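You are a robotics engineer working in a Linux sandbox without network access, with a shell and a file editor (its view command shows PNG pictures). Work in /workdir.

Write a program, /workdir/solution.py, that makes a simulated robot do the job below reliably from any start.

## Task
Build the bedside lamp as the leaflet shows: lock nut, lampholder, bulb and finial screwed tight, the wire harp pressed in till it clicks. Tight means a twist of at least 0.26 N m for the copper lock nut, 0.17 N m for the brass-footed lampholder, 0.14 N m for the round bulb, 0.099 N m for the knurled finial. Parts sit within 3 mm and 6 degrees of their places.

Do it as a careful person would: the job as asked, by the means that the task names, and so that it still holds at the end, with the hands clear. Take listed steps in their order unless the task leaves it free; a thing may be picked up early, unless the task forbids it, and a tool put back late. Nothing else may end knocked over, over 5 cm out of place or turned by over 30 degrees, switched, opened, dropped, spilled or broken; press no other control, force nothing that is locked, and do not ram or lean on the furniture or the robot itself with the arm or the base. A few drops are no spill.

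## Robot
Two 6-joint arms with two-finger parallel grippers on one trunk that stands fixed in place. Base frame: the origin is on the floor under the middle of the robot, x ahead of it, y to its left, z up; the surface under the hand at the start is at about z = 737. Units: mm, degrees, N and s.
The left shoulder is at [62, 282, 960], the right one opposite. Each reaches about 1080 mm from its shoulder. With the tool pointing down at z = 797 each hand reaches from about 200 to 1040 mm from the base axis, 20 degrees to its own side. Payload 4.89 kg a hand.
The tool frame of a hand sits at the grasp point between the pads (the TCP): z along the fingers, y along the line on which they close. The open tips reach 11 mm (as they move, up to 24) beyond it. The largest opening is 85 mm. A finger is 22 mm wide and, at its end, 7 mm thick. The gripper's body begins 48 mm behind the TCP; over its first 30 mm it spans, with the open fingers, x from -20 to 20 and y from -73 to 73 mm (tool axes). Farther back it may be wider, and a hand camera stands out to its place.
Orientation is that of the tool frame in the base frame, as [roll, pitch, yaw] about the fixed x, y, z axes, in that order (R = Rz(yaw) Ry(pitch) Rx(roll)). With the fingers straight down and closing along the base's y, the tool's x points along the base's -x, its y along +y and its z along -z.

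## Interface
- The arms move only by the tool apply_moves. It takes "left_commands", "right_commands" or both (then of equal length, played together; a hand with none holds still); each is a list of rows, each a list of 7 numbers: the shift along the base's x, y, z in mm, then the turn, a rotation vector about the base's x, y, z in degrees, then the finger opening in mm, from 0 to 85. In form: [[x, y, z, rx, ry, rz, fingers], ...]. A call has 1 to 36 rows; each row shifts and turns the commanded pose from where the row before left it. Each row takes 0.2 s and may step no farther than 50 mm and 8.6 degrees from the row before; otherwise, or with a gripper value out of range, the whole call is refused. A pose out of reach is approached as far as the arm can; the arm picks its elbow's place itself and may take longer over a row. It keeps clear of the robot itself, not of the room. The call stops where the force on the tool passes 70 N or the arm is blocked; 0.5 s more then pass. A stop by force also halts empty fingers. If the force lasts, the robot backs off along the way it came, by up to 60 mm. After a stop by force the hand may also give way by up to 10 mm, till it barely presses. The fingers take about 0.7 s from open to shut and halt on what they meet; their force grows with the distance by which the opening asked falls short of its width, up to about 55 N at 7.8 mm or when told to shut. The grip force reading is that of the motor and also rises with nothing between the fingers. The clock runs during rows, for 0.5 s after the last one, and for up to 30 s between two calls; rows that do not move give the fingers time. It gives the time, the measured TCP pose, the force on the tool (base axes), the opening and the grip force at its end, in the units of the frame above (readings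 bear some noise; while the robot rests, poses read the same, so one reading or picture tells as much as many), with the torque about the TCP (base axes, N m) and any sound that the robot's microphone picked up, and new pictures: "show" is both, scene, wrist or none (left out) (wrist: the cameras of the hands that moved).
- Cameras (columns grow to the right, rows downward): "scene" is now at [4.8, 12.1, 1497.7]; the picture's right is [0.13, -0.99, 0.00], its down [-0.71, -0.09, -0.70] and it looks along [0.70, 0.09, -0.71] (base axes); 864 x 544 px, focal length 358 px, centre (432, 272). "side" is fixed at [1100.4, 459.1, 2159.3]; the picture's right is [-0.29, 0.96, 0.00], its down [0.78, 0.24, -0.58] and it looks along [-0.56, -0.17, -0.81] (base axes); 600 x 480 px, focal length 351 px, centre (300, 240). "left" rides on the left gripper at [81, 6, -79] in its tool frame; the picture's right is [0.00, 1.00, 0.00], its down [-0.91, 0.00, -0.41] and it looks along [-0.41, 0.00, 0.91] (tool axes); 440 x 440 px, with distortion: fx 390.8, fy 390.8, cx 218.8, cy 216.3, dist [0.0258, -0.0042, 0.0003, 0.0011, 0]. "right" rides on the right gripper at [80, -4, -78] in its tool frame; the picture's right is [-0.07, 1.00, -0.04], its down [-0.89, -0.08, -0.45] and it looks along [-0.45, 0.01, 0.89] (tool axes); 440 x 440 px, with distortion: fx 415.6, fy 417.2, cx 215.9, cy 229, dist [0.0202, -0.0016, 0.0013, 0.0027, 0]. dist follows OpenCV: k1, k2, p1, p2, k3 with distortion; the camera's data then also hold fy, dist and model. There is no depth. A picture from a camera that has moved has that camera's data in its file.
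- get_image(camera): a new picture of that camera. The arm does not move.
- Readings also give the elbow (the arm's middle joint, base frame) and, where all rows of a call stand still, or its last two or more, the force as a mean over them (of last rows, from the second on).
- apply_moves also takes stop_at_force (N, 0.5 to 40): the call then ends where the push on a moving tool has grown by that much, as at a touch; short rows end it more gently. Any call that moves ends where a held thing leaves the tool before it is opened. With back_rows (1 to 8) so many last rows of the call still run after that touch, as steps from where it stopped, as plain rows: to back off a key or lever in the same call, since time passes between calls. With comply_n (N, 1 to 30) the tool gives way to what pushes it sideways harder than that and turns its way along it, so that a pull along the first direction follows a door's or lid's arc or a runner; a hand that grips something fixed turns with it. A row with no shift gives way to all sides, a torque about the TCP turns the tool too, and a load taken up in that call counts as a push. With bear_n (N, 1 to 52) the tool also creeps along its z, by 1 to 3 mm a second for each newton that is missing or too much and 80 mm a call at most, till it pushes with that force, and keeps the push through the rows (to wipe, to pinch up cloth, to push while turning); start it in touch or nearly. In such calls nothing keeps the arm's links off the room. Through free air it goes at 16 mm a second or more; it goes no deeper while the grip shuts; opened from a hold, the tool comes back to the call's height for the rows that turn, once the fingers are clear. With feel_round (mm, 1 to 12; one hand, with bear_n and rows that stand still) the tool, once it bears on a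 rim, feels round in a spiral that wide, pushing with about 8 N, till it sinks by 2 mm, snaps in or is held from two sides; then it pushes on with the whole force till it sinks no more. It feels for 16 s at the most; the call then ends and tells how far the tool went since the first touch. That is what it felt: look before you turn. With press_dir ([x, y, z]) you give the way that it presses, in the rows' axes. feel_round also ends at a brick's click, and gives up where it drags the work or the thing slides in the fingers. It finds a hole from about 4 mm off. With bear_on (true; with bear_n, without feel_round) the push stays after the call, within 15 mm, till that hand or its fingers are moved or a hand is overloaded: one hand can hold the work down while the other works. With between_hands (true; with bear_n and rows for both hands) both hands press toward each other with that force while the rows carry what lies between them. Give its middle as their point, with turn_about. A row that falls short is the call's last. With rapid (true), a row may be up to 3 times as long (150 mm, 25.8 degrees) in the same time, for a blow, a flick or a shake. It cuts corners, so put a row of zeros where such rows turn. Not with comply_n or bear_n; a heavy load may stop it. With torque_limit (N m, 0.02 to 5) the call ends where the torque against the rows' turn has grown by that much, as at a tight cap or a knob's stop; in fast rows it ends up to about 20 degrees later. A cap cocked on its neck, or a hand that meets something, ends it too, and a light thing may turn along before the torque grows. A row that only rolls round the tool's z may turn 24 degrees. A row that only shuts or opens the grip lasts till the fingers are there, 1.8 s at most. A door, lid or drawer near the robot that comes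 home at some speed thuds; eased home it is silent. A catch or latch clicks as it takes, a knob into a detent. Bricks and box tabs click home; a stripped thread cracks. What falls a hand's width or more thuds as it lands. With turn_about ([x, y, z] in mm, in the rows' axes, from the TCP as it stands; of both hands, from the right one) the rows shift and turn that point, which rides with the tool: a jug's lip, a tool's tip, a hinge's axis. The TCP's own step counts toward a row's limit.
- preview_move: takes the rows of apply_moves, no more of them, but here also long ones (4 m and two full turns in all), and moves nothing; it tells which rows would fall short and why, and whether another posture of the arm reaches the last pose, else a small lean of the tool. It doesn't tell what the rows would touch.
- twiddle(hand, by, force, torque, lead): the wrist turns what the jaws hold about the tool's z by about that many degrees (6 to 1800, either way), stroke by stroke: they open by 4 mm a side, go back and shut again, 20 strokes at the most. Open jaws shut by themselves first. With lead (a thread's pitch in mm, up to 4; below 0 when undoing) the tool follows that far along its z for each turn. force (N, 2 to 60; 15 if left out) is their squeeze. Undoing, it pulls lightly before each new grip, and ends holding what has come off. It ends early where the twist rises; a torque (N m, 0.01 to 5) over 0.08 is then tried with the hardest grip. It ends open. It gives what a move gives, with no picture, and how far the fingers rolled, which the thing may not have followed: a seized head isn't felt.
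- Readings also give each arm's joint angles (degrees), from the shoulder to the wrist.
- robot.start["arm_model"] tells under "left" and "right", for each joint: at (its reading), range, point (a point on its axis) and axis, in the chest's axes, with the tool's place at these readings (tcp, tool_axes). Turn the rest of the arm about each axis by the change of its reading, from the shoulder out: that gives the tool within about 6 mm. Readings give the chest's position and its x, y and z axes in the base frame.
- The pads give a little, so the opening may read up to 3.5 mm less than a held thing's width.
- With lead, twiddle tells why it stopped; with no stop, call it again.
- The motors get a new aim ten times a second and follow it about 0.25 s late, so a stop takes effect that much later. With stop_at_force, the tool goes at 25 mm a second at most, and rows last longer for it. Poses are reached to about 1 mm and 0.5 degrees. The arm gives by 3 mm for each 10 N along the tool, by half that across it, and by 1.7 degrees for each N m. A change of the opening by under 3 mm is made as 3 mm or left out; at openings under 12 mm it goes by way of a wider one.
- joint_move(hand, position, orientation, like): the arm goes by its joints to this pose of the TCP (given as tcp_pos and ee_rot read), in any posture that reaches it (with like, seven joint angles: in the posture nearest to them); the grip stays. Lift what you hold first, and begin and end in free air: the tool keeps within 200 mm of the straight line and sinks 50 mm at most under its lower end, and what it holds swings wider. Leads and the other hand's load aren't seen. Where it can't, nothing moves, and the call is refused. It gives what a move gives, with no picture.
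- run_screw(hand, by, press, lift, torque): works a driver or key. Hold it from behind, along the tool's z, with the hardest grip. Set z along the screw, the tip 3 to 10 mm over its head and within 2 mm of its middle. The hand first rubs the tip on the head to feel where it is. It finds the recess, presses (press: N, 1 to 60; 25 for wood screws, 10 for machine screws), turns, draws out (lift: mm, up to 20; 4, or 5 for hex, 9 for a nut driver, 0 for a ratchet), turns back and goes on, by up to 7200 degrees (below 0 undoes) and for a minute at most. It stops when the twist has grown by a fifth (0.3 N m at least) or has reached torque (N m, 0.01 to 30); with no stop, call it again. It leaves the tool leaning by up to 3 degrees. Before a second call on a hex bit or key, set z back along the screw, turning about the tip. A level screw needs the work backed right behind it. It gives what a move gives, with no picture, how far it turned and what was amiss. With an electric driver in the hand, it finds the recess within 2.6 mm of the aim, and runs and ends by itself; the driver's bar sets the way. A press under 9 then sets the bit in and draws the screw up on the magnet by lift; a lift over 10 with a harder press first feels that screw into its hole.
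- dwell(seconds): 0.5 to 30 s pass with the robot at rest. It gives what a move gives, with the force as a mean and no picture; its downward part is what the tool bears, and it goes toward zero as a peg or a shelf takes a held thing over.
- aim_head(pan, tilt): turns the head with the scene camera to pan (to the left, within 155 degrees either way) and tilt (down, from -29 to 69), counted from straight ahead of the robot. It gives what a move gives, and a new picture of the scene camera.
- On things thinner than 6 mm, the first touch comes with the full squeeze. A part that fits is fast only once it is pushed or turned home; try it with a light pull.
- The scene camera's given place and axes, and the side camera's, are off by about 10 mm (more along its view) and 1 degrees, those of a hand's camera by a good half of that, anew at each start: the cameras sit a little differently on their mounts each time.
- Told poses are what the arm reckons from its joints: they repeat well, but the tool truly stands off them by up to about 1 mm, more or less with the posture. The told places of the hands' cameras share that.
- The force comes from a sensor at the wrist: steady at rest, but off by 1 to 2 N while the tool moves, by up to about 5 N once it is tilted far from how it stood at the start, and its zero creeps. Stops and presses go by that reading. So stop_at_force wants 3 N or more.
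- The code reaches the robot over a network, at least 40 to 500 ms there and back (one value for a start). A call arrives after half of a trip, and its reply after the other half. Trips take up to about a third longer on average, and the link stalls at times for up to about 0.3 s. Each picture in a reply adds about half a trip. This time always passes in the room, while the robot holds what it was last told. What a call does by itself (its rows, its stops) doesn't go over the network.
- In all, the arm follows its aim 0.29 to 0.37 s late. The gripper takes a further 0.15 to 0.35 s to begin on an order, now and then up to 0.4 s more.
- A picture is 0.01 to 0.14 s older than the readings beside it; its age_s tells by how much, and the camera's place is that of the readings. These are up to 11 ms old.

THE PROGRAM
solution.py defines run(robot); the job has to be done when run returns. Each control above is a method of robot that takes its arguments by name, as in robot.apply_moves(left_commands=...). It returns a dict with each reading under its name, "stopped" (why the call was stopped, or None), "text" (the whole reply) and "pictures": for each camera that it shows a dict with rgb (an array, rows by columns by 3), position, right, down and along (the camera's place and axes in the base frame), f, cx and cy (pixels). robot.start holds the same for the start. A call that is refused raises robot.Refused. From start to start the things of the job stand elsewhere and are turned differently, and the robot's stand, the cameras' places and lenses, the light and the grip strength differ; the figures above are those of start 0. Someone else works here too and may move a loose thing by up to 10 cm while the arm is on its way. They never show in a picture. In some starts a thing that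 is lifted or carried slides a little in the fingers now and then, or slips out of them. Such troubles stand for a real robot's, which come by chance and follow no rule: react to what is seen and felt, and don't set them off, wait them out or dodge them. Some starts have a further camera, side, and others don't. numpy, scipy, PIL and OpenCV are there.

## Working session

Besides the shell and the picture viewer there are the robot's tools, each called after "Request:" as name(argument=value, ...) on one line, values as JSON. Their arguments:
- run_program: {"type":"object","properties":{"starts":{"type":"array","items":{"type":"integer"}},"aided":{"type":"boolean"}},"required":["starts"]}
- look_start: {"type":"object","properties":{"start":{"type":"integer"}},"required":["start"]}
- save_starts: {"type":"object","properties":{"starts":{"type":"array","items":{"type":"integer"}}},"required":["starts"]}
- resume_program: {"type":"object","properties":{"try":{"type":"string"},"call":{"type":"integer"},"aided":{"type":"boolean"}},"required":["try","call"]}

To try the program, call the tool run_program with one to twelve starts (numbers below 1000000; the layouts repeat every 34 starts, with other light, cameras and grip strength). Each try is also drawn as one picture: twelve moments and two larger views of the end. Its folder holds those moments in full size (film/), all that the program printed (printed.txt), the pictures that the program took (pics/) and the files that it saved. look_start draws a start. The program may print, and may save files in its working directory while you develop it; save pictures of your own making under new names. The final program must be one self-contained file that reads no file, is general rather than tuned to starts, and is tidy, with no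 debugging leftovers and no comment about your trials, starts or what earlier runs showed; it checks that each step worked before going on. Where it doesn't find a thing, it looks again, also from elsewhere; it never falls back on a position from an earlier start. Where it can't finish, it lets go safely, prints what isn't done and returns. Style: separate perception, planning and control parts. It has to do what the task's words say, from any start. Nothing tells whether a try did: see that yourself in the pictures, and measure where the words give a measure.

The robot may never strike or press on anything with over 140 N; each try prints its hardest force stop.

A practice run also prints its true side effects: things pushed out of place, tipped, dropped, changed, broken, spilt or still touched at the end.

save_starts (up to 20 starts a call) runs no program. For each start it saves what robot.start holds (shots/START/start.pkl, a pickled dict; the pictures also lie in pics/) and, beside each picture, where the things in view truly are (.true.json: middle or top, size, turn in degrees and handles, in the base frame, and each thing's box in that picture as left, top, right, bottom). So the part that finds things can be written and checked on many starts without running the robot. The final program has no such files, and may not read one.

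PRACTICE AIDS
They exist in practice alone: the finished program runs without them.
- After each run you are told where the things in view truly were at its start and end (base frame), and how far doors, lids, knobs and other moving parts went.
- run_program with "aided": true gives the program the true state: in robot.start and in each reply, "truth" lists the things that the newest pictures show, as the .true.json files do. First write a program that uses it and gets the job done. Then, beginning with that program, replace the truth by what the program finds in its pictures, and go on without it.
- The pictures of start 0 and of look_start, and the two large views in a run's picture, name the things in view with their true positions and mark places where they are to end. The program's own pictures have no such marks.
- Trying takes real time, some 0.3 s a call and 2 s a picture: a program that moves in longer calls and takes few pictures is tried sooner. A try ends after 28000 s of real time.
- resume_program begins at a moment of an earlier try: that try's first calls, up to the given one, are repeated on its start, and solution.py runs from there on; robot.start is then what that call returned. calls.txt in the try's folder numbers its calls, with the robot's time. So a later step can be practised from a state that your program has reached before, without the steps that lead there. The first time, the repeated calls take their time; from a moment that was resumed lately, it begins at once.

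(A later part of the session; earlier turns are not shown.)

```bash
cd /workdir; cat src/50_job.py
```

```text
# ======================================================================================
# The job
# ======================================================================================

ATTEMPTS = 9  # at each step
BUMPS = 1  # how often an arm may run into something before the job is given up
SEARCH_ORDER = ('shade', 'harp', 'cup', 'barrel', 'ball', 'cone', 'nut', 'ring', 'bulb', 'lampholder', 'saddle',
                'sleeve', 'finial')  # the most telling first, so that they are not taken for others


class Job:
    def __init__(self, robot):
        readings = dict(robot.start)
        self.arms = {hand: Arm(robot, readings, hand) for hand in SIDES}
        self.scene = Scene()
        self.steps = list(STEPS)  # those still to do
        self.mounted = None  # the part of the present step, once it is on the lamp
        self.fast = False  # whether the lamp has been felt or heard to hold it
        self.at_lamp = False  # whether the lamp has been worked on since it was last checked
        self.last_seen = None  # where a part was when it went missing
        self.harp_home = None
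        self.bumps = 0

    # ---- Moving about

    def travel(self, arm, goal, opening=None):
        """Takes the arm to a pose, after the other has made way unless it holds something."""
        other = self.arms[other_hand(arm.hand)]
        if not other.grasp and length(other.pose.p - parking(other.hand).p) > 10:
            self.drive(other, parking(other.hand))
        self.drive(arm, goal, opening)

    def drive(self, arm, goal, opening=None):
        other = self.arms[other_hand(arm.hand)]
        legs = plan_route(Terrain(self.scene), arm.hand, arm.aim, goal, opening or arm.opening,
                          arm.grasp and arm.grasp.held, posture(other.hand, other.pose, slack=180).spheres)
        if not legs:
            raise Snag(f'the {arm.hand} hand has no free way')
        if opening and abs(opening - arm.fingers) > 2:
            if len(legs) > 1 and legs[0].plumb:
                arm.follow([legs.pop(0)])
            arm.set_fingers(opening)
        arm.follow(legs, 0.75 if arm.grasp else 1)
        if arm.grasp and not arm.holds(arm.grasp.width):
            raise Snag(f'the {arm.grasp.held.kind.name} has slipped')

    def rise(self, arm):
        """Lifts the hand straight up to where it can look at what is under it."""
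        rise = max((up for up in range(15, HOVER + 1, 10) if posture(arm.hand, arm.pose.shifted(Z * up), 3)), default=10)
        arm.follow([Leg(arm.aim, arm.aim.shifted(Z * rise))], 0.5)

    def look_from(self, hand, poses):
        views = []
        for pose in poses:
            self.travel(self.arms[hand], pose, WIDE_OPEN)
            views.append(self.arms[hand].look())
        return views

    def look_at(self, target, distance, tilts=(-15, 10, 35), count=2):
        return self.look_from(*plan_looks(self.scene, target, distance, tilts, count))

    def sweep(self):
        """Pictures of the whole kit."""
        top = max((thing.points[:, 2].max() for thing in self.scene.things(self.scene.leaflet)), default=0)
        height = max(self.scene.table + 310, top + 40)
        return [view for hand in ('right', 'left') for view in self.look_from(hand, survey_poses(hand, height))]

    # ---- Finding things

    def survey(self):
        """Calibrates the cameras and finds the table, the fixtures, the lamp's foot and the parts."""
        scene = self.scene = Scene()
        views = self.sweep()
        by_camera = {arm.camera: [view for view in views if view.camera is arm.camera] for arm in self.arms.values()}
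        spots = np.vstack([calibrate(*pair) for pair in by_camera.items()])
        for pair in by_camera.items():
            balance(*pair)
        scene.leaflet = find_leaflet(spots, scene.table)
        search = Search(views, scene.things())
        score, scene.lamp = search.find(KINDS['foot'], scene, (0,), Freedom((15, 15, 10), scale=0.04))
        if score < LIKELY:
            raise Snag("the lamp's foot is not to be seen")
        scene.table, scene.scale = scene.lamp.pose.p[2], scene.lamp.scale
        search.claim(scene.lamp)
        score, scene.block = search.find(KINDS['block'], scene, (0,))
        if score < LIKELY:
            raise Snag("the harp's block is not to be seen")
        search.claim(scene.block)
        doubtful = [scene.loose.index(thing) for thing in self.collect(search, fallen=False)]
        scene.refine(by_camera)
        scene.surroundings = Terrain.around(scene.bench)
        self.restock([scene.loose[i] for i in doubtful])

    def missing(self):
        """The kinds of the parts that are still needed and whose place is not known."""
        known = [*self.scene.loose, self.mounted, *(arm.load for arm in self.arms.values())]
        lacking = Counter(step.kind for step in self.steps) - Counter(thing.kind for thing in known if thing)
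        return sorted(lacking.elements(), key=lambda kind: SEARCH_ORDER.index(kind.name))

    def collect(self, search, fallen):
        """Adds the missing parts that the search finds to the scene, the sure ones first; returns the others."""
        scene, doubtful = self.scene, []
        for least in (SURE, LIKELY):
            for kind in self.missing():
                score, thing = harp_in(scene.block, search.sight) if kind.name == 'harp' else (0, None)
                if score < LIKELY:
                    score, thing = search.find(kind, scene, kind.rests + kind.fallen * fallen)
                if score > least:
                    scene.swap(None, thing)
                    if score > SURE:
                        search.claim(thing)
                    if score <= SURE or thing.rolled:
                        doubtful.append(thing)
        return doubtful

    def confirm(self, doubtful):
        """Looks closely at doubtful finds, and keeps what bears the look; returns the near misses with their scores."""
        scene, near_misses = self.scene, []
        for thing in doubtful:
            search = Search(self.look_at(thing.middle, 170, count=5 if thing.rolled else 3), scene.things(*doubtful))
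            scene.swap(thing, None)
            score, found = search.find(thing.kind, scene, thing.kind.rests + thing.kind.fallen, hints=[thing])
            same = score > LIKELY and length(found.middle - thing.middle) < 30
            if score > (CONFIRMED if same else SURE + 0.1):
                scene.swap(None, found)
            if not same or score <= CONFIRMED:
                scene.mistaken.append(thing)
                near_misses += [(score, found)] if same else []
        return near_misses

    def restock(self, doubtful=()):
        """Finds the missing parts: round where one was last seen, then all over the table, then from closer by.

        A faint find counts only if nothing better turns up anywhere.
        """
        scene = self.scene
        near_misses = self.confirm(doubtful)
        rounds = [self.sweep] + [partial(self.look_at, spot, 240) for spot in search_spots(scene)]
        if self.last_seen is not None:
            rounds.insert(0, partial(self.look_at, np.r_[self.last_seen[:2], scene.table], 330, count=3))
        for take_views in rounds:
            if self.missing():
                search = Search(take_views(), scene.things())
                for _ in range(3):
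                    doubtful = self.collect(search, fallen=True)
                    near_misses += self.confirm(doubtful)
                    if not doubtful:
                        break
        for _, thing in sorted(near_misses, key=first, reverse=True):
            if thing.kind in self.missing() and not any(overlap(thing, other) for other in scene.loose):
                scene.swap(None, thing)
        self.last_seen, scene.mistaken = None, []
        if self.missing():
            raise Snag(f'the {self.missing()[0].name} is not to be seen')

    def recount(self):
        """Forgets the parts that are no longer seen where they were."""
        scene, views = self.scene, self.sweep()
        for thing in scene.loose:
            scene.swap(thing, sight_resting(Sight(views, scene.things(thing)), thing))

    def check_lamp(self, step):
        """Finds the lamp again, and the present step's part if that is on it."""
        scene = self.scene
        for _ in range(2):
            views = self.look_at(scene.lamp.place(Z * (step.landing + step.kind.shape.height)), 240, (30, 10), 3)
            sight = Sight(views, scene.things(scene.lamp))
            backing, lamp = locate_lamp(sight, scene.lamp)
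            if backing > BACKED:
                scene.lamp = lamp.kind.period and turn_to_saddle(sight, lamp) or lamp
                self.mounted, self.at_lamp = find_on_lamp(Sight(views, [scene.lamp]), scene, step, self.fast), False
                return
            score, lamp = Search(self.sweep(), scene.things(scene.lamp)).find(scene.lamp.kind, scene, (0,))
            scene.lamp = lamp if score > LIKELY else scene.lamp
        raise Snag('the lamp does not stand where it can be seen')

    def sight_saddle(self):
        """Measures the heading of the saddle, which turns a little while the parts above it are tightened."""
        scene = self.scene
        sight = Sight(self.look_at(scene.lamp.place(Z * SADDLE_SEAT), 220, count=3), scene.things(scene.lamp))
        backing, lamp = locate_lamp(sight, scene.lamp)
        lamp = backing > BACKED and turn_to_saddle(sight, lamp)
        if not lamp:
            self.at_lamp = True
            raise Snag('the saddle is not to be seen')
        scene.lamp = lamp

    def inspect(self, step, arm, home=False):
        """Lifts the hand off the part on the lamp and makes sure that this sits where it should."""
        scene = self.scene
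        self.rise(arm)
        self.mounted = find_on_lamp(Sight([arm.look()], [scene.lamp]), scene, step, self.fast)
        if not sits_right(scene, step, self.mounted, home):
            self.check_lamp(step)
        if not sits_right(scene, step, self.mounted, home):
            raise Snag(f'the {step.kind.name} does not sit in its place')

    # ---- Handling parts

    def take(self, grasp):
        """Hovers over a part, aims afresh by what it sees there, and grips it; returns the arm."""
        scene, arm, thing = self.scene, self.arms[grasp.hand], grasp.thing
        self.travel(arm, grasp.tool.shifted(Z * HOVER), grasp.opening)
        seen = sight_resting(Sight([arm.look()], scene.things(thing)), thing)
        if thing is scene.lamp:
            self.at_lamp, scene.lamp = True, seen or thing
        else:
            scene.swap(thing, seen)
        self.last_seen = thing.middle
        grasp = seen and length(seen.handle - thing.handle) < 6 and regrasp(grasp, seen, scene.table)
        if not grasp or Leg(arm.pose, grasp.tool).steps(1e9, 12) > 1:
            raise Snag(f'the {thing.kind.name} is not where it was')
        scene.fumbled.append(grasp.tool)
        arm.close_on(grasp)
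        scene.fumbled.pop()
        scene.swap(seen, None)
        if thing.kind.name == 'harp' and not self.harp_home and not seen.lying:
            self.harp_home = seen.pose
        return arm

    def sight_load(self, arm, views):
        backing, held = locate_held(views, arm.grasp.held)
        if backing > BACKED:
            arm.grasp = replace(arm.grasp, held=held)

    def leave(self, arm, expected):
        """Lets go of the part and looks whether it rests as expected; one that may roll is searched for anew."""
        scene = self.scene
        arm.let_go()
        self.last_seen = expected.middle
        self.rise(arm)
        if not expected.rolled:
            scene.swap(None, sight_resting(Sight([arm.look()], scene.things()), expected))

    def set_down(self, arm, goal):
        """Sets the part on the table, allowing for how it has moved in the fingers where the hand has room for that."""
        planned = arm.grasp.tool_for(goal)
        self.travel(arm, planned.shifted(Z * 30))
        self.sight_load(arm, [arm.look()])
        tool = arm.grasp.tool_for(goal)
        cramped = Terrain(self.scene).cost(arm.hand, tool.shifted(Z * 3), arm.grasp.width + FINGER_ROOM) == np.inf
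        arm.settle((planned if cramped else tool).shifted(Z * 25))
        arm.feel(arm.aim.shifted(-Z * 29), slowly=9)
        self.leave(arm, comes_to_rest(arm.load, self.scene.table))

    def shift(self, move):
        """Moves a part to another spot, or turns it where it lies by closing the fingers on it."""
        arm = self.take(move.grasp)
        if move.goal:
            self.rise(arm)
            self.set_down(arm, move.goal)
        else:
            self.leave(arm, arm.load)

    def put_back(self, arm):
        """Frees a hand: what the lamp holds fast stays there, the harp goes into its block, the rest on a free spot."""
        scene, load = self.scene, arm.load
        arm.rest()
        on_lamp = self.at_lamp and load.pose.p[2] < scene.on_lamp(load.kind, self.steps[0].entry + 2).pose.p[2]
        if load.kind.name == 'foot' or arm.empty or (on_lamp and arm.feel(arm.aim.shifted(Z * 12), slowly=12)):
            self.last_seen = load.middle
            arm.let_go()
        elif load.kind.name == 'harp' and not arm.grasp.thing.lying:
            mouth = self.harp_home.shifted(Z * (BLOCK.height - HARP_IN_BLOCK[2]) * scene.scale)
            self.travel(arm, arm.grasp.tool_for(mouth).shifted(Z * 12))
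            self.sight_load(arm, [arm.look()])
            free = arm.rest()
            enter(arm, mouth, 6)
            lower(arm, self.harp_home.p[2], free)
            self.leave(arm, arm.load)
        else:
            terrain = Terrain(scene)
            rest = comes_to_rest(arm.grasp.thing, scene.table)
            options = plan_set_down(terrain, free_spots(scene, terrain, arm.hand, load.reach), arm.grasp, rest.pose.R)
            self.set_down(arm, options[0][1] if options else arm.grasp.tool @ arm.grasp.held.pose)

    def make_room(self, thing):
        """Frees a part that no hand can get at: holds the harp aside, or moves a neighbour well away."""
        scene = self.scene
        near = neighbours(scene, thing)
        for other in near:
            moves = other.kind.name == 'harp' and plan_harp_aside(scene, other, thing)
            if moves:
                helper = self.take(moves[0].grasp)
                self.rise(helper)
                self.travel(helper, helper.grasp.tool_for(moves[0].goal))
                self.shift(moves[1])
                return self.put_back(helper)
        for other in near:
            move = other.kind.name != 'harp' and plan_shifting(
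                scene, plan_grasps(scene, other), lambda after, moved: moved not in neighbours(after, thing))
            if move:
                return self.shift(move)
        self.last_seen = thing.middle
        scene.swap(thing, None)
        raise Snag(f'no hand can get at the {thing.kind.name}')

    def clear_away(self, parts):
        """Moves one of the parts to a free spot, or makes room for that."""
        move = next(filter(None, (plan_shifting(self.scene, plan_grasps(self.scene, part)) for part in parts)), None)
        if move:
            self.shift(move)
        else:
            self.make_room(parts[0])

    # ---- Building

    def bring_lamp_near(self, clear_way):
        """Draws the lamp to where a hand can work on it from above; moves parts out of its way only if asked to."""
        scene = self.scene
        for _ in range(12):
            if reach_of(scene.lamp.pose.p)[0] < WORKING_REACH:
                break
            self.restock()
            site, in_way = plan_site(scene)
            if site is None or (in_way and not clear_way):
                break
            scene.site = site
            if in_way:
                self.clear_away(in_way)
            else:
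                self.slide_lamp(site)
        scene.site = None

    def slide_lamp(self, site):
        scene = self.scene
        grasp = plan_sliding(scene, site)
        if not grasp:
            raise Snag('no hand can move the lamp')
        arm = self.take(grasp)
        height = arm.pose.p[2]
        arm.shift(Z * 9)
        blocked = arm.feel(arm.aim.shifted(level(site - scene.lamp.pose.p)), force=3 * TOUCH)
        arm.shift(Z * (height - arm.aim.p[2]))
        scene.lamp = scene.lamp.at(Pose(np.r_[arm.load.handle[:2], scene.lamp.pose.p[2]], scene.lamp.pose.R))
        arm.let_go()
        self.rise(arm)
        if blocked:
            raise Snag('the lamp met something on its way')
        self.at_lamp = False

    def fetch(self, step):
        """Gets the step's part into a hand so that it can go on the lamp; returns the arm."""
        scene = self.scene
        for _ in range(8):
            self.restock()
            parts = [thing for thing in scene.loose if thing.kind is step.kind]
            moves = [move for move in (plan_part(scene, step, part) for part in parts) if move]
            move = min(moves, key=lambda option: (option.goal is not None, option.grasp.cost), default=None)
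            if move and not move.goal and not move.grasp.nudges:
                arm = self.take(move.grasp)
                self.rise(arm)
                return arm
            if move:
                self.shift(move)
            elif reach_of(scene.lamp.pose.p)[0] > WORKING_REACH and plan_grasps(scene, parts[0]):
                self.bring_lamp_near(clear_way=True)
            else:
                self.make_room(parts[0])
        raise Snag(f'the {step.kind.name} cannot be brought into a good grip')

    def sight_lamp(self, arm, views):
        """Updates the part's place in the hand and, if the same pictures show enough of it, the lamp's place."""
        scene = self.scene
        self.sight_load(arm, views[-2:] if len(views) < 3 else views[-1:])
        sight = Sight(views)
        if extent(sight.outlines(scene.lamp)) > 150:
            backing, lamp = locate_lamp(sight, scene.lamp)
            if backing < BACKED:
                raise Snag('the lamp is not where it was')
            scene.lamp = lamp

    def line_up(self, step, arm):
        """Holds the part over the lamp and measures both; returns the heading for the part, and the views."""
        scene = self.scene
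        for _ in range(2):
            before, views = arm.grasp.held.pose, []
            cost, yaw = plan_seating(scene, Terrain(scene), step, arm.grasp)
            if cost == np.inf:
                break
            for pose in plan_sightings(scene, arm.grasp, scene.on_lamp(step.kind, step.entry, yaw)):
                self.travel(arm, pose)
                views.append(arm.look())
            self.at_lamp = True
            self.sight_lamp(arm, views)
            change = before.inverse @ arm.grasp.held.pose
            if length(change.p) < 6 and length(turn_vector(change.R)) < 5:
                return yaw, views
        raise Snag(f'the {step.kind.name} lies badly in the hand')

    def put_on(self, step, arm):
        """Brings the held part over the lamp, lines it up by sight, sets it on and lets go."""
        scene, kind = self.scene, step.kind
        yaw, views = self.line_up(step, arm)
        self.travel(arm, arm.grasp.tool_for(scene.on_lamp(kind, scene.lamp.shape.height + 25, yaw).pose))
        if scene.lamp.shape.height > step.entry + 10:
            if arm.feel(arm.grasp.tool_for(scene.on_lamp(kind, step.entry + 9, yaw).pose), slowly=0):
                raise Snag(f'the {kind.name} met the lamp too early')
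            self.sight_lamp(arm, views + [arm.look()])
        mouth = scene.on_lamp(kind, step.entry, yaw).pose
        if kind.perches:
            start_thread(arm, mouth, step.thread)
            self.fast = True
        else:
            free, height = arm.rest(), scene.on_lamp(kind, step.landing).pose.p[2]
            enter(arm, mouth, 5)
            if kind.name == 'harp':
                self.fast = press_till_click(arm, height, free)
                if not self.fast:
                    raise Snag('the harp did not click')
            elif not lower(arm, height, free) and step.thread and not arm.feel(arm.aim.shifted(-Z * 4)):
                raise Snag(f'the {kind.name} has not met its thread')
        arm.let_go()
        self.inspect(step, arm)

    def screw_home(self, step):
        """Centres a hand on the part that rests on its thread and screws it tight."""
        scene, thread = self.scene, step.thread
        grasp = plan_screwing(scene, self.mounted)
        arm = self.arms[grasp.hand]
        self.at_lamp = True
        self.travel(arm, grasp.tool.turned(turn(-Z * 110), grasp.tool.p).shifted(Z * 35), grasp.opening + 20)
        views = [arm.look()]
        for _ in range(2):
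            arm.roll(-120, 23)
            arm.rest()
            views.append(arm.look())
        part = centre_on_lamp(Sight(views), scene, self.mounted)
        grasp = plan_screwing(scene, part)
        arm.set_fingers(grasp.opening)
        arm.settle(Pose(grasp.tool.p + Z * 35, tool_axes(tool_yaw(arm.pose))))
        if arm.feel(Pose(grasp.tool.p, arm.pose.R)):
            raise Snag(f'the hand met something above the {step.kind.name}')
        arm.settle(Pose(grasp.tool.p, tool_axes(tool_yaw(arm.pose))))
        self.fast = False
        twist = screw_down(arm, grasp, thread, thread.travel / thread.pitch * 360 - START_TURN * step.kind.perches)
        self.fast = True
        arm.set_fingers(grasp.opening)
        self.inspect(step, arm, home=True)
        print(f'The {step.kind.name} is tight at {twist:.2f} N m.')

    def build(self, step):
        """Carries out one step of the leaflet, from wherever an earlier attempt left it."""
        scene = self.scene
        if self.mounted and not self.fast and not sits_right(scene, step, self.mounted):
            scene.swap(None, self.mounted)
            self.mounted = None
        if not self.mounted:
            self.fast = False
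            if not scene.lamp.kind.period:
                self.bring_lamp_near(clear_way=step.kind.name == 'saddle')
            for _ in range(4):
                self.restock()
                parts = shut_in(scene, step)
                if not parts:
                    break
                self.clear_away(parts)
            if step.kind.name == 'harp':
                self.sight_saddle()
            self.put_on(step, self.fetch(step))
        if step.thread:
            self.screw_home(step)
        scene.lamp = scene.lamp_with(step.kind, step.seat, self.mounted.pose.R)
        self.steps, self.mounted, self.fast, self.at_lamp = self.steps[1:], None, False, False

    def free_hands(self):
        for arm in sorted(self.arms.values(), key=lambda one: bool(one.grasp and one.load.kind.name == 'harp')):
            if arm.grasp:
                self.put_back(arm)
            elif arm.fingers < arm.opening - 1:
                arm.set_fingers(arm.opening + FINGER_ROOM)

    def succeeds(self, action):
        """Carries out an action; tells whether that worked, and says what was amiss if not."""
        try:
            action()
            return True
        except Exception as trouble:
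            print(f'{type(trouble).__name__}: {trouble}.')
            self.bumps += isinstance(trouble, Bump)
            return False

    def persist(self, action):
        """Tries an action till it works, putting things in order between the attempts; tells whether it did."""
        def attempt(count):
            self.free_hands()
            if count % 3 == 2:
                self.recount()
            if self.at_lamp:
                self.check_lamp(self.steps[0])
            action()

        return any(self.succeeds(partial(attempt, count)) for count in range(ATTEMPTS) if self.bumps <= BUMPS)

    def withdraw(self):
        """Lets go of everything and takes the hands clear."""
        for action in (self.free_hands, *(partial(self.drive, arm, parking(hand)) for hand, arm in self.arms.items())):
            any(self.succeeds(action) for _ in range(3))

    def run(self):
        going = self.persist(self.survey)
        while going and self.steps:
            going = self.persist(partial(self.build, self.steps[0]))
        self.withdraw()
        print('Not done: ' + ', '.join(step.kind.name for step in self.steps) + '.' if self.steps else 'The lamp is built.')


def run(robot):
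    Job(robot).run()
```

```bash
cd /workdir; cat src/30_planning.py
```

```text
# ======================================================================================
# Planning
# ======================================================================================

FINGER_ROOM = 11  # by how much the fingers open beyond a part's width
HOVER = 45  # how far above a grasp the hand stops to look
WORKING_REACH = 765  # from a shoulder, within which a hand can point straight down over the whole lamp
ROLL_LIMIT = 165  # how far the wrist is rolled either way


def parking(hand):
    return Pose(shoulder(hand) + [420, 40 * SIDES[hand], 130], tool_axes(0))


def nearer_hand(point):
    return min(SIDES, key=lambda hand: length(point - shoulder(hand)))


def other_hand(hand):
    return next(name for name in SIDES if name != hand)


def reach_of(spots):
    """Distances of spots from the nearer and from the farther shoulder."""
    return np.sort([length(spots[..., :2] - shoulder(hand)[:2]) for hand in SIDES], axis=0)


def gap_between(spheres, others):
    return (cdist(spheres[:, :3], others[:, :3]) - spheres[:, 3:] - others[:, 3]).min()


class Terrain:
    """A height map of the table. A hand that is clear of it can also come and go straight up."""

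    CELL, ORIGIN, SIZE = 2.0, np.array([350.0, -650.0]), np.array([500, 750])
    MARGINS = (2, 4, 8, 14, 22, LINK_RADIUS + 6)  # the grades of clearance, and the one for the arm's links
    ROOMY = 3  # the grade wanted on the way

    def __init__(self, scene, *without):
        self.table, self.waiting_arm = scene.table, scene.waiting_arm
        heights = np.full(self.SIZE, -1e3, 'f') if scene.surroundings is None else scene.surroundings.copy()
        for thing in scene.things(*without):
            np.maximum.at(heights, self.cells(thing.points), thing.points[:, 2].astype('f'))
        maps = []
        for inner, margin in zip((0, *self.MARGINS), self.MARGINS):
            size = 2 * round((margin - inner) / self.CELL) + 1
            heights = cv2.dilate(heights, cv2.getStructuringElement(cv2.MORPH_ELLIPSE, (size, size)))
            maps.append(heights + margin - 1.5)
        self.maps = np.dstack(maps)

    @classmethod
    def around(cls, bench):
        """The heights that are kept free for the neighbours' things."""
        spots = np.indices(cls.SIZE).transpose(1, 2, 0) * cls.CELL + cls.ORIGIN
        heights = neighbours_height(*((spots - bench.p[:2]) @ bench.R[:2, :2]).transpose(2, 0, 1))
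        return np.where(heights > 0, heights + bench.p[2], -1e3).astype('f')

    def cells(self, points):
        return tuple(np.clip(((points[:, :2] - self.ORIGIN) / self.CELL).astype(int), 0, self.SIZE - 1).T)

    @cached_property
    def _distances(self):
        return cv2.distanceTransform((self.maps[..., 0] < 0).astype(np.uint8), cv2.DIST_L2, 5) * self.CELL

    def room(self, spots):
        """The distance from each spot to the nearest thing."""
        return self._distances[self.cells(spots)]

    def grade(self, points):
        """How many of the margins all these points keep."""
        return (self.maps[self.cells(points)] < points[:, 2:]).all(0).sum()

    def clearance(self, stance, opening):
        """The grade of an arm's clearance; 0 if it touches."""
        fingers, body = stance.tool(finger_points(round(opening))), stance.tool(HAND_POINTS)
        lowest = min(fingers[:, 2].min(), body[:, 2].min() - 2.5, stance.links[:, 2].min() - self.MARGINS[-1])
        if lowest < self.table or self.grade(stance.links) < len(self.MARGINS):
            return 0
        return max(min(self.grade(fingers), self.grade(body) - 1), 0)

    def crowding(self, stance, outline):
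        """How often the arm's links and these points of its hand come within the narrow margins."""
        points = stance.tool(outline)
        crowded = self.maps[self.cells(points)][:, :self.ROOMY] > points[:, 2:]
        return crowded.sum() + (points[:, 2] < self.table + 5).sum() + len(self.MARGINS) - self.grade(stance.links)

    def cost(self, hand, tool, opening, rise=HOVER + 10):
        """How awkward it is to work at this pose and to come to it from above; infinite if it can't be done."""
        stance = posture(hand, tool)
        above = stance and posture(hand, tool.shifted(Z * rise))
        grade = above and self.clearance(stance, opening)
        if not grade or (self.waiting_arm and gap_between(above.spheres, self.waiting_arm.spheres) < 50):
            return np.inf
        joints = np.array([stance.joints, above.joints])
        spare = np.minimum(joints - JOINT_RANGE[:, 0], JOINT_RANGE[:, 1] - joints).min(0)
        return (40, 18, 7, 2, 0)[grade - 1] + np.maximum(14 - spare, 0).sum() + 0.02 * abs(stance.joints[5])


def way_points(hand, start, goal, table):
    """Poses by which a way from the start to the goal may lead."""
    poses = [parking(hand).shifted([90, -SIDES[hand] * inward, rise]) for inward, rise in ((50, 0), (220, 70))]
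    for pose, other in ((start, goal), (goal, start)):
        poses += [pose.shifted(Z * rise) for rise in (20, 45, 80, 120, 160, 200, 250, 320, 390)
                  if pose.p[2] + rise < table + 500]
        inward = unit((shoulder(hand) * [1, 0.3, 1] - pose.p) * [1, 1, 0])
        poses += [Pose(np.r_[(pose.p + inward * back)[:2], table + height], axes)
                  for back, height in ((-60, 260), (25, 150), (70, 220), (70, 350), (140, 280), (200, 400))
                  for axes in (pose.R, tool_axes(tool_yaw(pose)))]
        poses.append(Pose(np.r_[(pose.p + other.p)[:2] / 2, max(pose.p[2], other.p[2])], pose.R))
    return [pose for pose in poses if posture(hand, pose)]


def plan_route(terrain, hand, start, goal, opening, load, other_arm, roomy=True):
    """The legs of a short way between two poses that keeps clear of everything, or None.

    The load is given in the tool's frame, the other arm as spheres. Where it can, the way also keeps
    above parts that may have been moved unseen.
    """
    cargo = load.points[::max(1, len(load.points) // 500)] if load else np.zeros((1, 3))
    outline = np.vstack([cargo, finger_points(round(opening)), HAND_POINTS])

    def clear(stance):
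        carried = stance.tool(cargo)
        grade = min(terrain.clearance(stance, opening), terrain.grade(carried) - 1)
        return grade >= terrain.ROOMY and carried[:, 2].min() > terrain.table + 70

    def squeezes_through(leg, stances):
        """Whether the leg is cramped only while it draws away from the start or nears the goal."""
        crowding = np.array([terrain.crowding(stance, outline) for stance in stances])
        widest = crowding.argmin()
        leaving, arriving = np.diff(crowding[:widest + 1]), np.diff(crowding[widest:])
        return (crowding[widest] == 0 and (leaving <= 0).all() and (arriving >= 0).all()
                and (crowding[-1] == 0 or Leg(leg.end, goal).plumb))

    def passable(leg):
        stances = []
        for share in np.linspace(0, 1, int(leg.steps(14, 6) * (1 if roomy else 2)) + 2):
            stance = posture(hand, leg.at(share), slack=3 + 12 * (1 - share) * (leg.start is start))
            if not stance or (stances and abs(stance.joints - stances[-1].joints).max() > 60):
                return False
            if gap_between(stance.spheres, other_arm) < (0 if leg.plumb else 15):
                return False
            if roomy and not leg.plumb and not clear(stance):
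                return False
            stances.append(stance)
        return roomy or leg.plumb or squeezes_through(leg, stances)

    def connect(a, b):
        direct = Leg(a, b)
        other_way_round = [] if direct.plumb else [Leg(a, b, direct.spin - np.copysign(360, direct.spin))]
        return next(filter(passable, [direct, *other_way_round]), None)

    def effort(i, j):
        return Leg(nodes[i], nodes[j]).steps(1, 0.2) + 0.2 * length(nodes[i].p - nodes[j].p)

    nodes = [start, goal, *way_points(hand, start, goal, terrain.table)]
    ways = {0: []}
    remaining = [effort(i, 1) for i in range(len(nodes))]
    queue = [(effort(0, j) + remaining[j], 0, j) for j in range(1, len(nodes))]
    heapq.heapify(queue)
    while queue and 1 not in ways:
        total, i, j = heapq.heappop(queue)
        leg = j not in ways and connect(nodes[i], nodes[j])
        if leg:
            ways[j] = ways[i] + [leg]
            for k in set(range(len(nodes))) - set(ways):
                heapq.heappush(queue, (total - remaining[j] + 60 + effort(j, k) + remaining[k], j, k))
    if roomy and 1 not in ways:
        return plan_route(terrain, hand, start, goal, opening, load, other_arm, roomy=False)
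    return ways.get(1)


@dataclass
class Grasp:
    """A way to take a part: where the tool closes, and how the part then lies in the tool's frame."""
    hand: str
    thing: Thing
    hold: Hold
    tool: Pose
    held: Thing
    skew: float = 0  # by how much the closing fingers turn the part
    cost: float = 0

    @property
    def width(self):
        return self.hold.width * self.thing.scale

    @property
    def opening(self):
        skew, off_middle = np.radians(self.skew), abs(self.held.place(self.hold.ends.mean(0))[0])
        askew = self.width / np.cos(skew) + 2 * (PAD_HALF + off_middle) * np.tan(skew)
        return min(askew + FINGER_ROOM, 3 * self.thing.reach + FINGER_ROOM, WIDE_OPEN)

    @property
    def lean(self):
        """The angle between the hand and the part's axis."""
        return angle_between(self.held.pose.axis, -Z)

    @property
    def nudges(self):
        """Whether it is only good for turning the part to a better heading."""
        return self.skew > 8

    def tool_for(self, pose):
        """The tool pose that brings the part to this pose."""
        return pose @ self.held.pose.inverse


@dataclass
class Move:
    """A grasp, and where to set the part down if it can't go straight on the lamp."""
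    grasp: Grasp
    goal: Pose = None


PAD_ACROSS, PAD_DEPTHS = np.arange(-10, 10.1, 1), np.arange(1, 20, 0.5)
PAD_SPOTS = np.array([(x, 0, -depth) for x in PAD_ACROSS for depth in PAD_DEPTHS])


def place_pads(thing, hold, axes, table):
    """The tool pose that lays most of the hold well inside the pads, and how firm that is (0 to 1).

    The pads stay off the table and off the rest of the part, and above its underside so that it can be set down.
    """
    centre, half = thing.place(hold.ends.mean(0)), hold.width * thing.scale / 2
    contact = PAD_SPOTS[:, None] + (thing.place(np.linspace(*hold.ends, 9)) - centre) @ axes
    firmness = np.sqrt(np.clip(np.minimum(PAD_HALF - abs(contact[..., 0]), -contact[..., 2]) / 6, 0, 1)).mean(1)
    outside = half + FINGER_ROOM / 2 + PAD_THICK
    corners = np.array([(x, y, 0) for x in (-PAD_HALF, PAD_HALF) for y in (-outside, outside)])
    corners = centre + (corners - PAD_SPOTS[:, None]) @ axes.T
    underside = -2.5 if thing.kind.perches and thing.lying else 1.3
    allowed = (corners[..., 2].min(1) > table + 1.3) & (((corners - thing.pose.p) @ thing.pose.axis).min(1) > underside)
    x, y, z = ((thing.points[length(thing.points - centre) < outside + 25] - centre) @ axes).T
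    swept = (abs(y) > half + 2) & (abs(y) < outside + 7)
    under_pad = abs(x[swept] + PAD_ACROSS[:, None]) < PAD_HALF + 1.5
    allowed &= (PAD_DEPTHS < np.where(under_pad, z[swept], 99).min(1, initial=99)[:, None] - 1.3).ravel()
    best = np.argmax((firmness - 0.003 * length(PAD_SPOTS)) * allowed)
    return Pose(centre - axes @ (PAD_SPOTS[best] + Z * fingertip(2 * half)), axes), firmness[best] * allowed[best]


def make_grasp(hand, thing, hold, axes, table, most_skew=90):
    """The grasp with the hand in these axes, or None if the pads get no good hold."""
    start, end = thing.place(hold.ends)
    squared = end - start - axes[:, 1] * (axes[:, 1] @ (end - start))
    skew = angle_between(end - start, squared) if length(squared) > 1 else 90
    if skew > (60 if thing.rolled else most_skew):
        return None
    settled = thing if thing.rolled else thing.at(thing.pose.turned(swing(end - start, squared), (start + end) / 2))
    tool, firmness = place_pads(settled, hold, axes, table)
    held = thing.at(tool.inverse @ settled.pose)
    behind_fingers = held.place(Z * hold.ends[0, 2])[0] < -15
    cost = hold.cost + 60 * (1 - firmness) + 50 * abs(axes[2, 1]) + 0.4 * skew + 30 * behind_fingers
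    return Grasp(hand, thing, hold, tool, held, 0 if thing.rolled else skew, cost) if firmness > 0.3 else None


def regrasp(grasp, thing, table):
    """The same grasp on the part as it has been seen since, or None."""
    if thing.pose.axis @ grasp.thing.pose.axis < 0:
        thing = thing.flipped()
    column = 2 if thing.lying else 0
    spin = bearing(thing.pose.R[:, column]) - bearing(grasp.thing.pose.R[:, column])
    return make_grasp(grasp.hand, thing, grasp.hold, turn(Z * spin) @ grasp.tool.R, table)


def lies_over(upper, lower):
    """Whether lifting the lower thing would lift or push the upper one."""
    if length(upper.middle - lower.middle) > upper.reach + lower.reach or upper.middle[2] < lower.middle[2]:
        return False
    a, b = upper.points[::len(upper.points) // 600 + 1], lower.points[::len(lower.points) // 2000 + 1]
    return ((cdist(a[:, :2], b[:, :2]) < 1.5) & (a[:, 2:] > b[:, 2] + 3)).any(1).mean() > 0.04


def plan_grasps(scene, thing, hands=tuple(SIDES), cramped=False):
    """The best grasp for each hand and each way the part can lie in it, the best first.

    Only for a part that is hemmed in are hands tried that close askew.
    """
    if any(lies_over(other, thing) for other in scene.loose if other is not thing):
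        return []
    terrain, best = Terrain(scene, thing), {}
    askew = cramped and thing.lying
    yaws = bearing(thing.pose.R[:, 2 if thing.lying else 0]) + np.arange(0, 360, 7.5 if cramped else 15)
    for yaw, tilt, side in itertools.product(yaws, range(-60, 56, 5), (0, -10, 10, -20, 20) if askew else (0,)):
        axes = turn(heading(yaw) * side) @ tool_axes(yaw, tilt)
        reaching = [hand for hand in hands if posture(hand, Pose(thing.handle - 20 * axes[:, 2], axes), slack=15)]
        for hold in thing.kind.holds if reaching else ():
            grasp = make_grasp(None, thing, hold, axes, scene.table, 46 if askew and not side else 8)
            for hand in reaching if grasp else ():
                lie = np.round(grasp.held.pose.R[:, 0 if thing.kind.period else 2:] * 12)
                key = (hand, hold, grasp.nudges, *lie.ravel())
                cost = grasp.cost + terrain.cost(hand, grasp.tool, grasp.opening)
                cost += 60 * sum(Leg(tool, grasp.tool).steps(15, 25) < 1 for tool in scene.fumbled)
                if cost < (best[key].cost if key in best else np.inf):
                    best[key] = replace(grasp, hand=hand, cost=cost)
    grasps = sorted(best.values(), key=lambda grasp: grasp.cost)
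    if not grasps and not cramped:
        return plan_grasps(scene, thing, hands, cramped=True)
    return [grasp for grasp in grasps if not grasp.nudges] or grasps[:1]


def saddle_heading(scene):
    """The heading of the saddle at which the hand that brings the harp can lean in the harp's plane."""
    return bearing(scene.lamp.pose.p - shoulder(nearer_hand(scene.block.middle)) * [1, 0.7, 1])


def plan_seating(scene, terrain, step, grasp):
    """The best heading of the part on the lamp, with its cost."""
    kind = step.kind
    rise = (scene.lamp.shape.height - step.landing) * scene.scale + 25
    options = []
    for yaw in {'harp': (0, 180), 'shade': range(30, 360, 60)}.get(kind.name, range(0, 360, 15)):
        pose = scene.on_lamp(kind, step.landing, yaw).pose
        tool = grasp.tool_for(pose)
        cost = terrain.cost(grasp.hand, tool.shifted(Z * 2), grasp.width + FINGER_ROOM, rise)
        if kind.name == 'saddle':
            cost += 0.4 * abs(wrap(bearing(pose.R[:, 0]) - saddle_heading(scene), 180))
        if kind.perches and cost < np.inf:
            cost += 5 * max(wound(grasp.hand, tool) - 40, 0)
        options.append((cost, yaw))
    return min(options)


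def wound(hand, tool):
    """How far the wrist is rolled in the sense that tightens."""
    return -SIDES[hand] * posture(hand, tool, slack=180).joints[5]


def plan_mounting(scene, step, grasps):
    """The best of the grasps with which the part can go straight on the lamp, or None."""
    terrain = Terrain(scene, grasps[0].thing)
    least, best = np.inf, None
    for grasp in grasps:
        if grasp.cost < least and grasp.lean < step.kind.most_lean:
            cost = grasp.cost + plan_seating(scene, terrain, step, grasp)[0] + 0.1 * grasp.lean
            least, best = min((least, best), (cost, Move(grasp)), key=first)
    return best


def table_spots(scene, inset):
    """A grid of spots that lie so far inside the mat."""
    lines = [np.arange(low + inset, high - inset, 10.0) for low, high in MAT.T]
    return scene.bench(list(itertools.product(*lines, [0])))


def free_spots(scene, terrain, hand, radius, count=8):
    """Roomy spots off the lamp's way that this hand and the one nearer to the lamp can reach; the best first."""
    spots = table_spots(scene, 45)
    lane = np.linspace(scene.lamp.pose.p, scene.lamp.pose.p if scene.site is None else scene.site, 16)
    room = np.minimum(terrain.room(spots), cdist(spots, lane).min(1) - FOOT_RADIUS) - radius
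    builder = nearer_hand(lane[-1])
    to_builder = length((spots - shoulder(builder))[:, :2])
    merit = (np.minimum(room, 70) - 0.6 * np.maximum(to_builder - 840, 0)
             - 0.15 * np.maximum(reach_of(spots)[1] - 880, 0) - 0.8 * np.maximum(190 - length(spots - lane[-1]), 0))

    def trouble(name, spot):
        return min(75, *(terrain.cost(name, Pose(spot + Z * 26, tool_axes(yaw)), 35) for yaw in range(0, 360, 60)))

    chosen = []
    for i in sorted(np.flatnonzero(room > 12), key=lambda k: -merit[k]):
        if all(length(spots[i] - other) > 40 for _, other in chosen):
            chosen.append((trouble(builder, spots[i]) + 2 * trouble(hand, spots[i]) - merit[i], spots[i]))
    return [spot for _, spot in sorted(chosen, key=first)[:count]]


def plan_set_down(terrain, spots, grasp, axes):
    """Poses in which the part can be set down tilted as in these axes, with their costs, the best first."""
    options = []
    for yaw in range(0, 360, 20):
        pose = grasp.held.at(Pose(R=turn(Z * yaw) @ axes)).resting(np.zeros(3)).pose
        for rank, spot in enumerate(spots):
            cost = terrain.cost(grasp.hand, grasp.tool_for(pose.shifted(spot + Z * 2)), grasp.width + FINGER_ROOM)
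            options.append((cost + 2 * rank + 0.01 * abs(wrap(yaw)), pose.shifted(spot)))
    return sorted((option for option in options if option[0] < np.inf), key=first)


def plan_turning(scene, grasps):
    """A move that leaves the part nearer to upright, or None.

    A lying part is stood up, leaning so little that it rocks upright; an inverted one is laid on its side.
    """
    thing = grasps[0].thing
    terrain = Terrain(scene, thing)
    spots = {hand: free_spots(scene, terrain, hand, thing.reach, 5) for hand in SIDES}
    least, best = np.inf, None
    for tilt, grasp in itertools.product((0, 8, 16, 24) if thing.tilt < 135 else (85,), grasps):
        up = grasp.held.pose.axis
        own = grasp.cost + (tilt if thing.tilt < 135 else 0)
        if own < least and abs(up[1]) < 0.2 and tilt < grasp.lean < tilt + 76:
            axes = swing(turn(unit(np.cross(up, -Z)) * tilt) @ up, Z) @ grasp.held.pose.R
            for cost, goal in plan_set_down(terrain, spots[grasp.hand], grasp, axes)[:1]:
                least, best = min((least, best), (own + cost, Move(grasp, goal)), key=first)
    return best


def plan_shifting(scene, grasps, suits=lambda scene, part: True):
    """A move that takes the part, lying as it does, to a free spot and a heading that suit, or None."""
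    if grasps and grasps[0].nudges:
        return Move(grasps[0])
    for hand in dict.fromkeys(grasp.hand for grasp in grasps):
        for grasp in [grasp for grasp in grasps if grasp.hand == hand][:2]:
            thing, tried = grasp.thing, []
            terrain = Terrain(scene, thing)
            spots = free_spots(scene, terrain, hand, length(thing.footprint[:, 0] - thing.middle[:2]).max())
            for _, goal in plan_set_down(terrain, spots, grasp, thing.pose.R):
                if len(tried) < 8 and all(length(goal.p - other.p) > 90 or (
                        thing.lying and angle_between(goal.axis, other.axis) > 50) for other in tried):
                    tried.append(goal)
                    after, part = copy.copy(scene), thing.at(goal)
                    after.swap(thing, part)
                    if suits(after, part):
                        return Move(grasp, goal)
    return None


def plan_part(scene, step, thing):
    """The next move that brings a part nearer to its place on the lamp, or None."""
    def progress(state, grasps):
        if not grasps or grasps[0].nudges:
            return None
        turnable = thing.kind.stands and thing.tilt > 40
        return plan_mounting(state, step, grasps) or (plan_turning(state, grasps) if turnable else None)

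    grasps = plan_grasps(scene, thing)
    return progress(scene, grasps) or plan_shifting(
        scene, grasps, lambda state, part: progress(state, plan_grasps(state, part)))


def plan_harp_aside(scene, harp, thing):
    """How one hand can hold the harp out of the way while the other fetches a part from beside it.

    Gives the harp's move and the part's, or None.
    """
    without = copy.copy(scene)
    without.swap(harp, None)
    terrain = Terrain(without)
    for hand in sorted(SIDES, key=lambda name: length(thing.middle - shoulder(name))):
        helper = other_hand(hand)
        without.waiting_arm = None
        if not plan_grasps(without, thing, [hand]):
            continue
        spots = sorted(free_spots(without, terrain, helper, 10, 20), key=lambda spot: -SIDES[helper] * spot[1])
        for grasp in plan_grasps(scene, harp, [helper])[:2]:
            for _, goal in plan_set_down(terrain, [spot + Z * 6 for spot in spots[:6]], grasp, harp.pose.R)[:12:3]:
                without.waiting_arm = posture(helper, grasp.tool_for(goal), slack=5)
                waiting = copy.copy(without)
                waiting.swap(None, harp.at(goal))
                move = plan_shifting(waiting, plan_grasps(waiting, thing, [hand]))
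                if move:
                    return Move(grasp, goal), move
    return None


def neighbours(scene, thing):
    """The parts that may be in the way of a hand that takes this one, the nearest first."""
    gaps = [(length(other.middle - thing.middle) - other.reach, other) for other in scene.loose if other is not thing]
    return [other for gap, other in sorted(gaps, key=first) if gap < 110]


def shut_in(scene, step):
    """The parts by the lamp that no hand could take once this step's part is on it."""
    near = [thing for thing in scene.loose if thing.kind.name not in (step.kind.name, 'harp')
            and length(level(thing.middle - scene.lamp.pose.p)) < 190]
    if not near or step.seat < SADDLE_SEAT:
        return []
    after = copy.copy(scene)
    axes = scene.lamp.pose.R if scene.lamp.kind.period else turn(Z * saddle_heading(scene))
    after.lamp, after.loose = scene.lamp_with(step.kind, step.seat, axes), []
    return [thing for thing in near if sum(not grasp.nudges for grasp in plan_grasps(after, thing)) < 3]


def plan_site(scene):
    """A spot for the lamp within a hand's working reach, and the parts that are in the way; or None, []."""
    lamp, radius = scene.lamp, FOOT_RADIUS * scene.scale
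    parts = [thing for thing in scene.loose if thing.kind.name != 'harp']
    fixtures = Terrain(scene, lamp, *parts)
    spots = table_spots(scene, radius + 5) if scene.site is None else scene.site[None]
    options = [(np.inf, None, [])]
    for spot, near, far in zip(spots, *reach_of(spots)):
        lane = np.linspace(lamp.pose.p, spot, 24)
        room = fixtures.room(lane) - radius
        if near < WORKING_REACH - 8 and far < 960 and room[-1] > 25 and room.min() > min(6, room[0] - 2):
            gaps = {part: cdist(lane[:, :2], part.footprint[:, 0]).min(1) - radius for part in parts}
            in_way = [part for part, gap in gaps.items() if gap.min() < min(8, gap[0] - 1)
                      or gap[-1] < (65 if part.lying or part.kind.perches or part.kind.name == 'saddle' else 28)]
            cost = 0.4 * max(far - 850, 0) + 0.1 * length(spot - lamp.pose.p) + 0.5 * max(60 - room[-1], 0)
            options.append((cost + sum(25 + part.reach for part in in_way), spot, in_way))
    return min(options, key=first)[1:]


def plan_sliding(scene, site):
    """The grasp on the lamp's rod with which it can be taken straight to the site, or None."""
    terrain, way = Terrain(scene, scene.lamp), (site - scene.lamp.pose.p) * [1, 1, 0]
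    options = [(grasp.cost + 0.2 * grasp.lean + max(terrain.cost(grasp.hand, grasp.tool.shifted(way * share), grasp.opening)
                                                    for share in (0.25, 0.5, 0.75, 1)), grasp)
               for grasp in plan_grasps(scene, scene.lamp)]
    return min([(np.inf, None), *options], key=first)[1]


def plan_screwing(scene, part):
    """The grasp from straight above with which a part on the lamp is turned, with the wrist rolled to its middle."""
    hand = nearer_hand(part.middle)
    axes = tool_axes(wound(hand, Pose(part.handle + Z * 15, tool_axes(0))))
    return make_grasp(hand, part, part.kind.holds[0], axes, scene.table)


def plan_sightings(scene, grasp, part):
    """Two poses, to either side, from which the hand that holds the part over the lamp sees the lamp's top."""
    top = scene.lamp.place(Z * scene.lamp.shape.height)
    over = grasp.tool_for(Pose(top + Z * 25, part.pose.R))
    ahead, aside = heading(tool_yaw(over)), heading(tool_yaw(over) + 90)
    poses = []
    for side in (-1, 1):
        options = [(angle_between(pose.inverse(top) - HAND_CAMERA, HAND_GAZE) - 0.6 * across + 0.1 * abs(along), pose)
                   for across, along in itertools.product((42, 25, 0), (-25, 0, 25, 50))
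                   for pose in [over.shifted(aside * side * across + ahead * along)]
                   if posture(grasp.hand, pose) and posture(grasp.hand, pose.shifted(Z * 15))]
        poses.append(min(options, key=first, default=(0, over))[1])
    return poses


def plan_looks(scene, target, distance, tilts, count):
    """Viewpoints of one hand on a target that lie well apart, as (hand, poses)."""
    terrain, hand = Terrain(scene), nearer_hand(target)
    chosen = []
    for more, tilt, yaw in itertools.product((0, 30, 70, 140), tilts, (0, -35, 35, -70, 70, -110, 110, -145, 145)):
        axes = tool_axes(bearing(target - shoulder(hand)) + yaw, tilt)
        pose = Pose(target - axes @ (HAND_CAMERA + (distance + more) * HAND_GAZE), axes)
        stance = pose.p[2] > scene.table + 110 and posture(hand, pose)
        apart = all(length(pose(HAND_CAMERA) - other(HAND_CAMERA)) > 70 for other in chosen)
        if stance and apart and len(chosen) < count and terrain.clearance(stance, WIDE_OPEN) > terrain.ROOMY:
            chosen.append(pose)
    return hand, chosen


def survey_poses(hand, height):
    """Two rows of poses that look down on the hand's half of the table, then three that look across it."""
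    side = SIDES[hand]
    rows = [(680, 50, -20, -9), (690, 195, 10, -10), (690, 345, -10, -10),
            (825, 345, -15, 0), (810, 195, 10, 0), (770, 65, -15, 3),
            (790, 290, -45, 25), (715, 40, 0, 30), (740, -30, 32, 18)]
    poses = []
    for x, y, yaw, tilt in rows:
        pose = Pose((x + 15 * side * (y < 100), 85 + side * y, height), tool_axes(side * yaw, tilt))
        poses += [nearer for back in range(0, 120, 15) for nearer in [pose.shifted(-X * back)] if posture(hand, nearer)][:1]
    return poses


def search_spots(scene):
    """Spots all over the kit's part of the bench."""
    lines = [np.linspace(low + 70, high - 100, count) for (low, high), count in zip(OWN_BENCH.T, (3, 5))]
    return scene.bench([(x, y, 0) for y in lines[1] for x in lines[0]])
```

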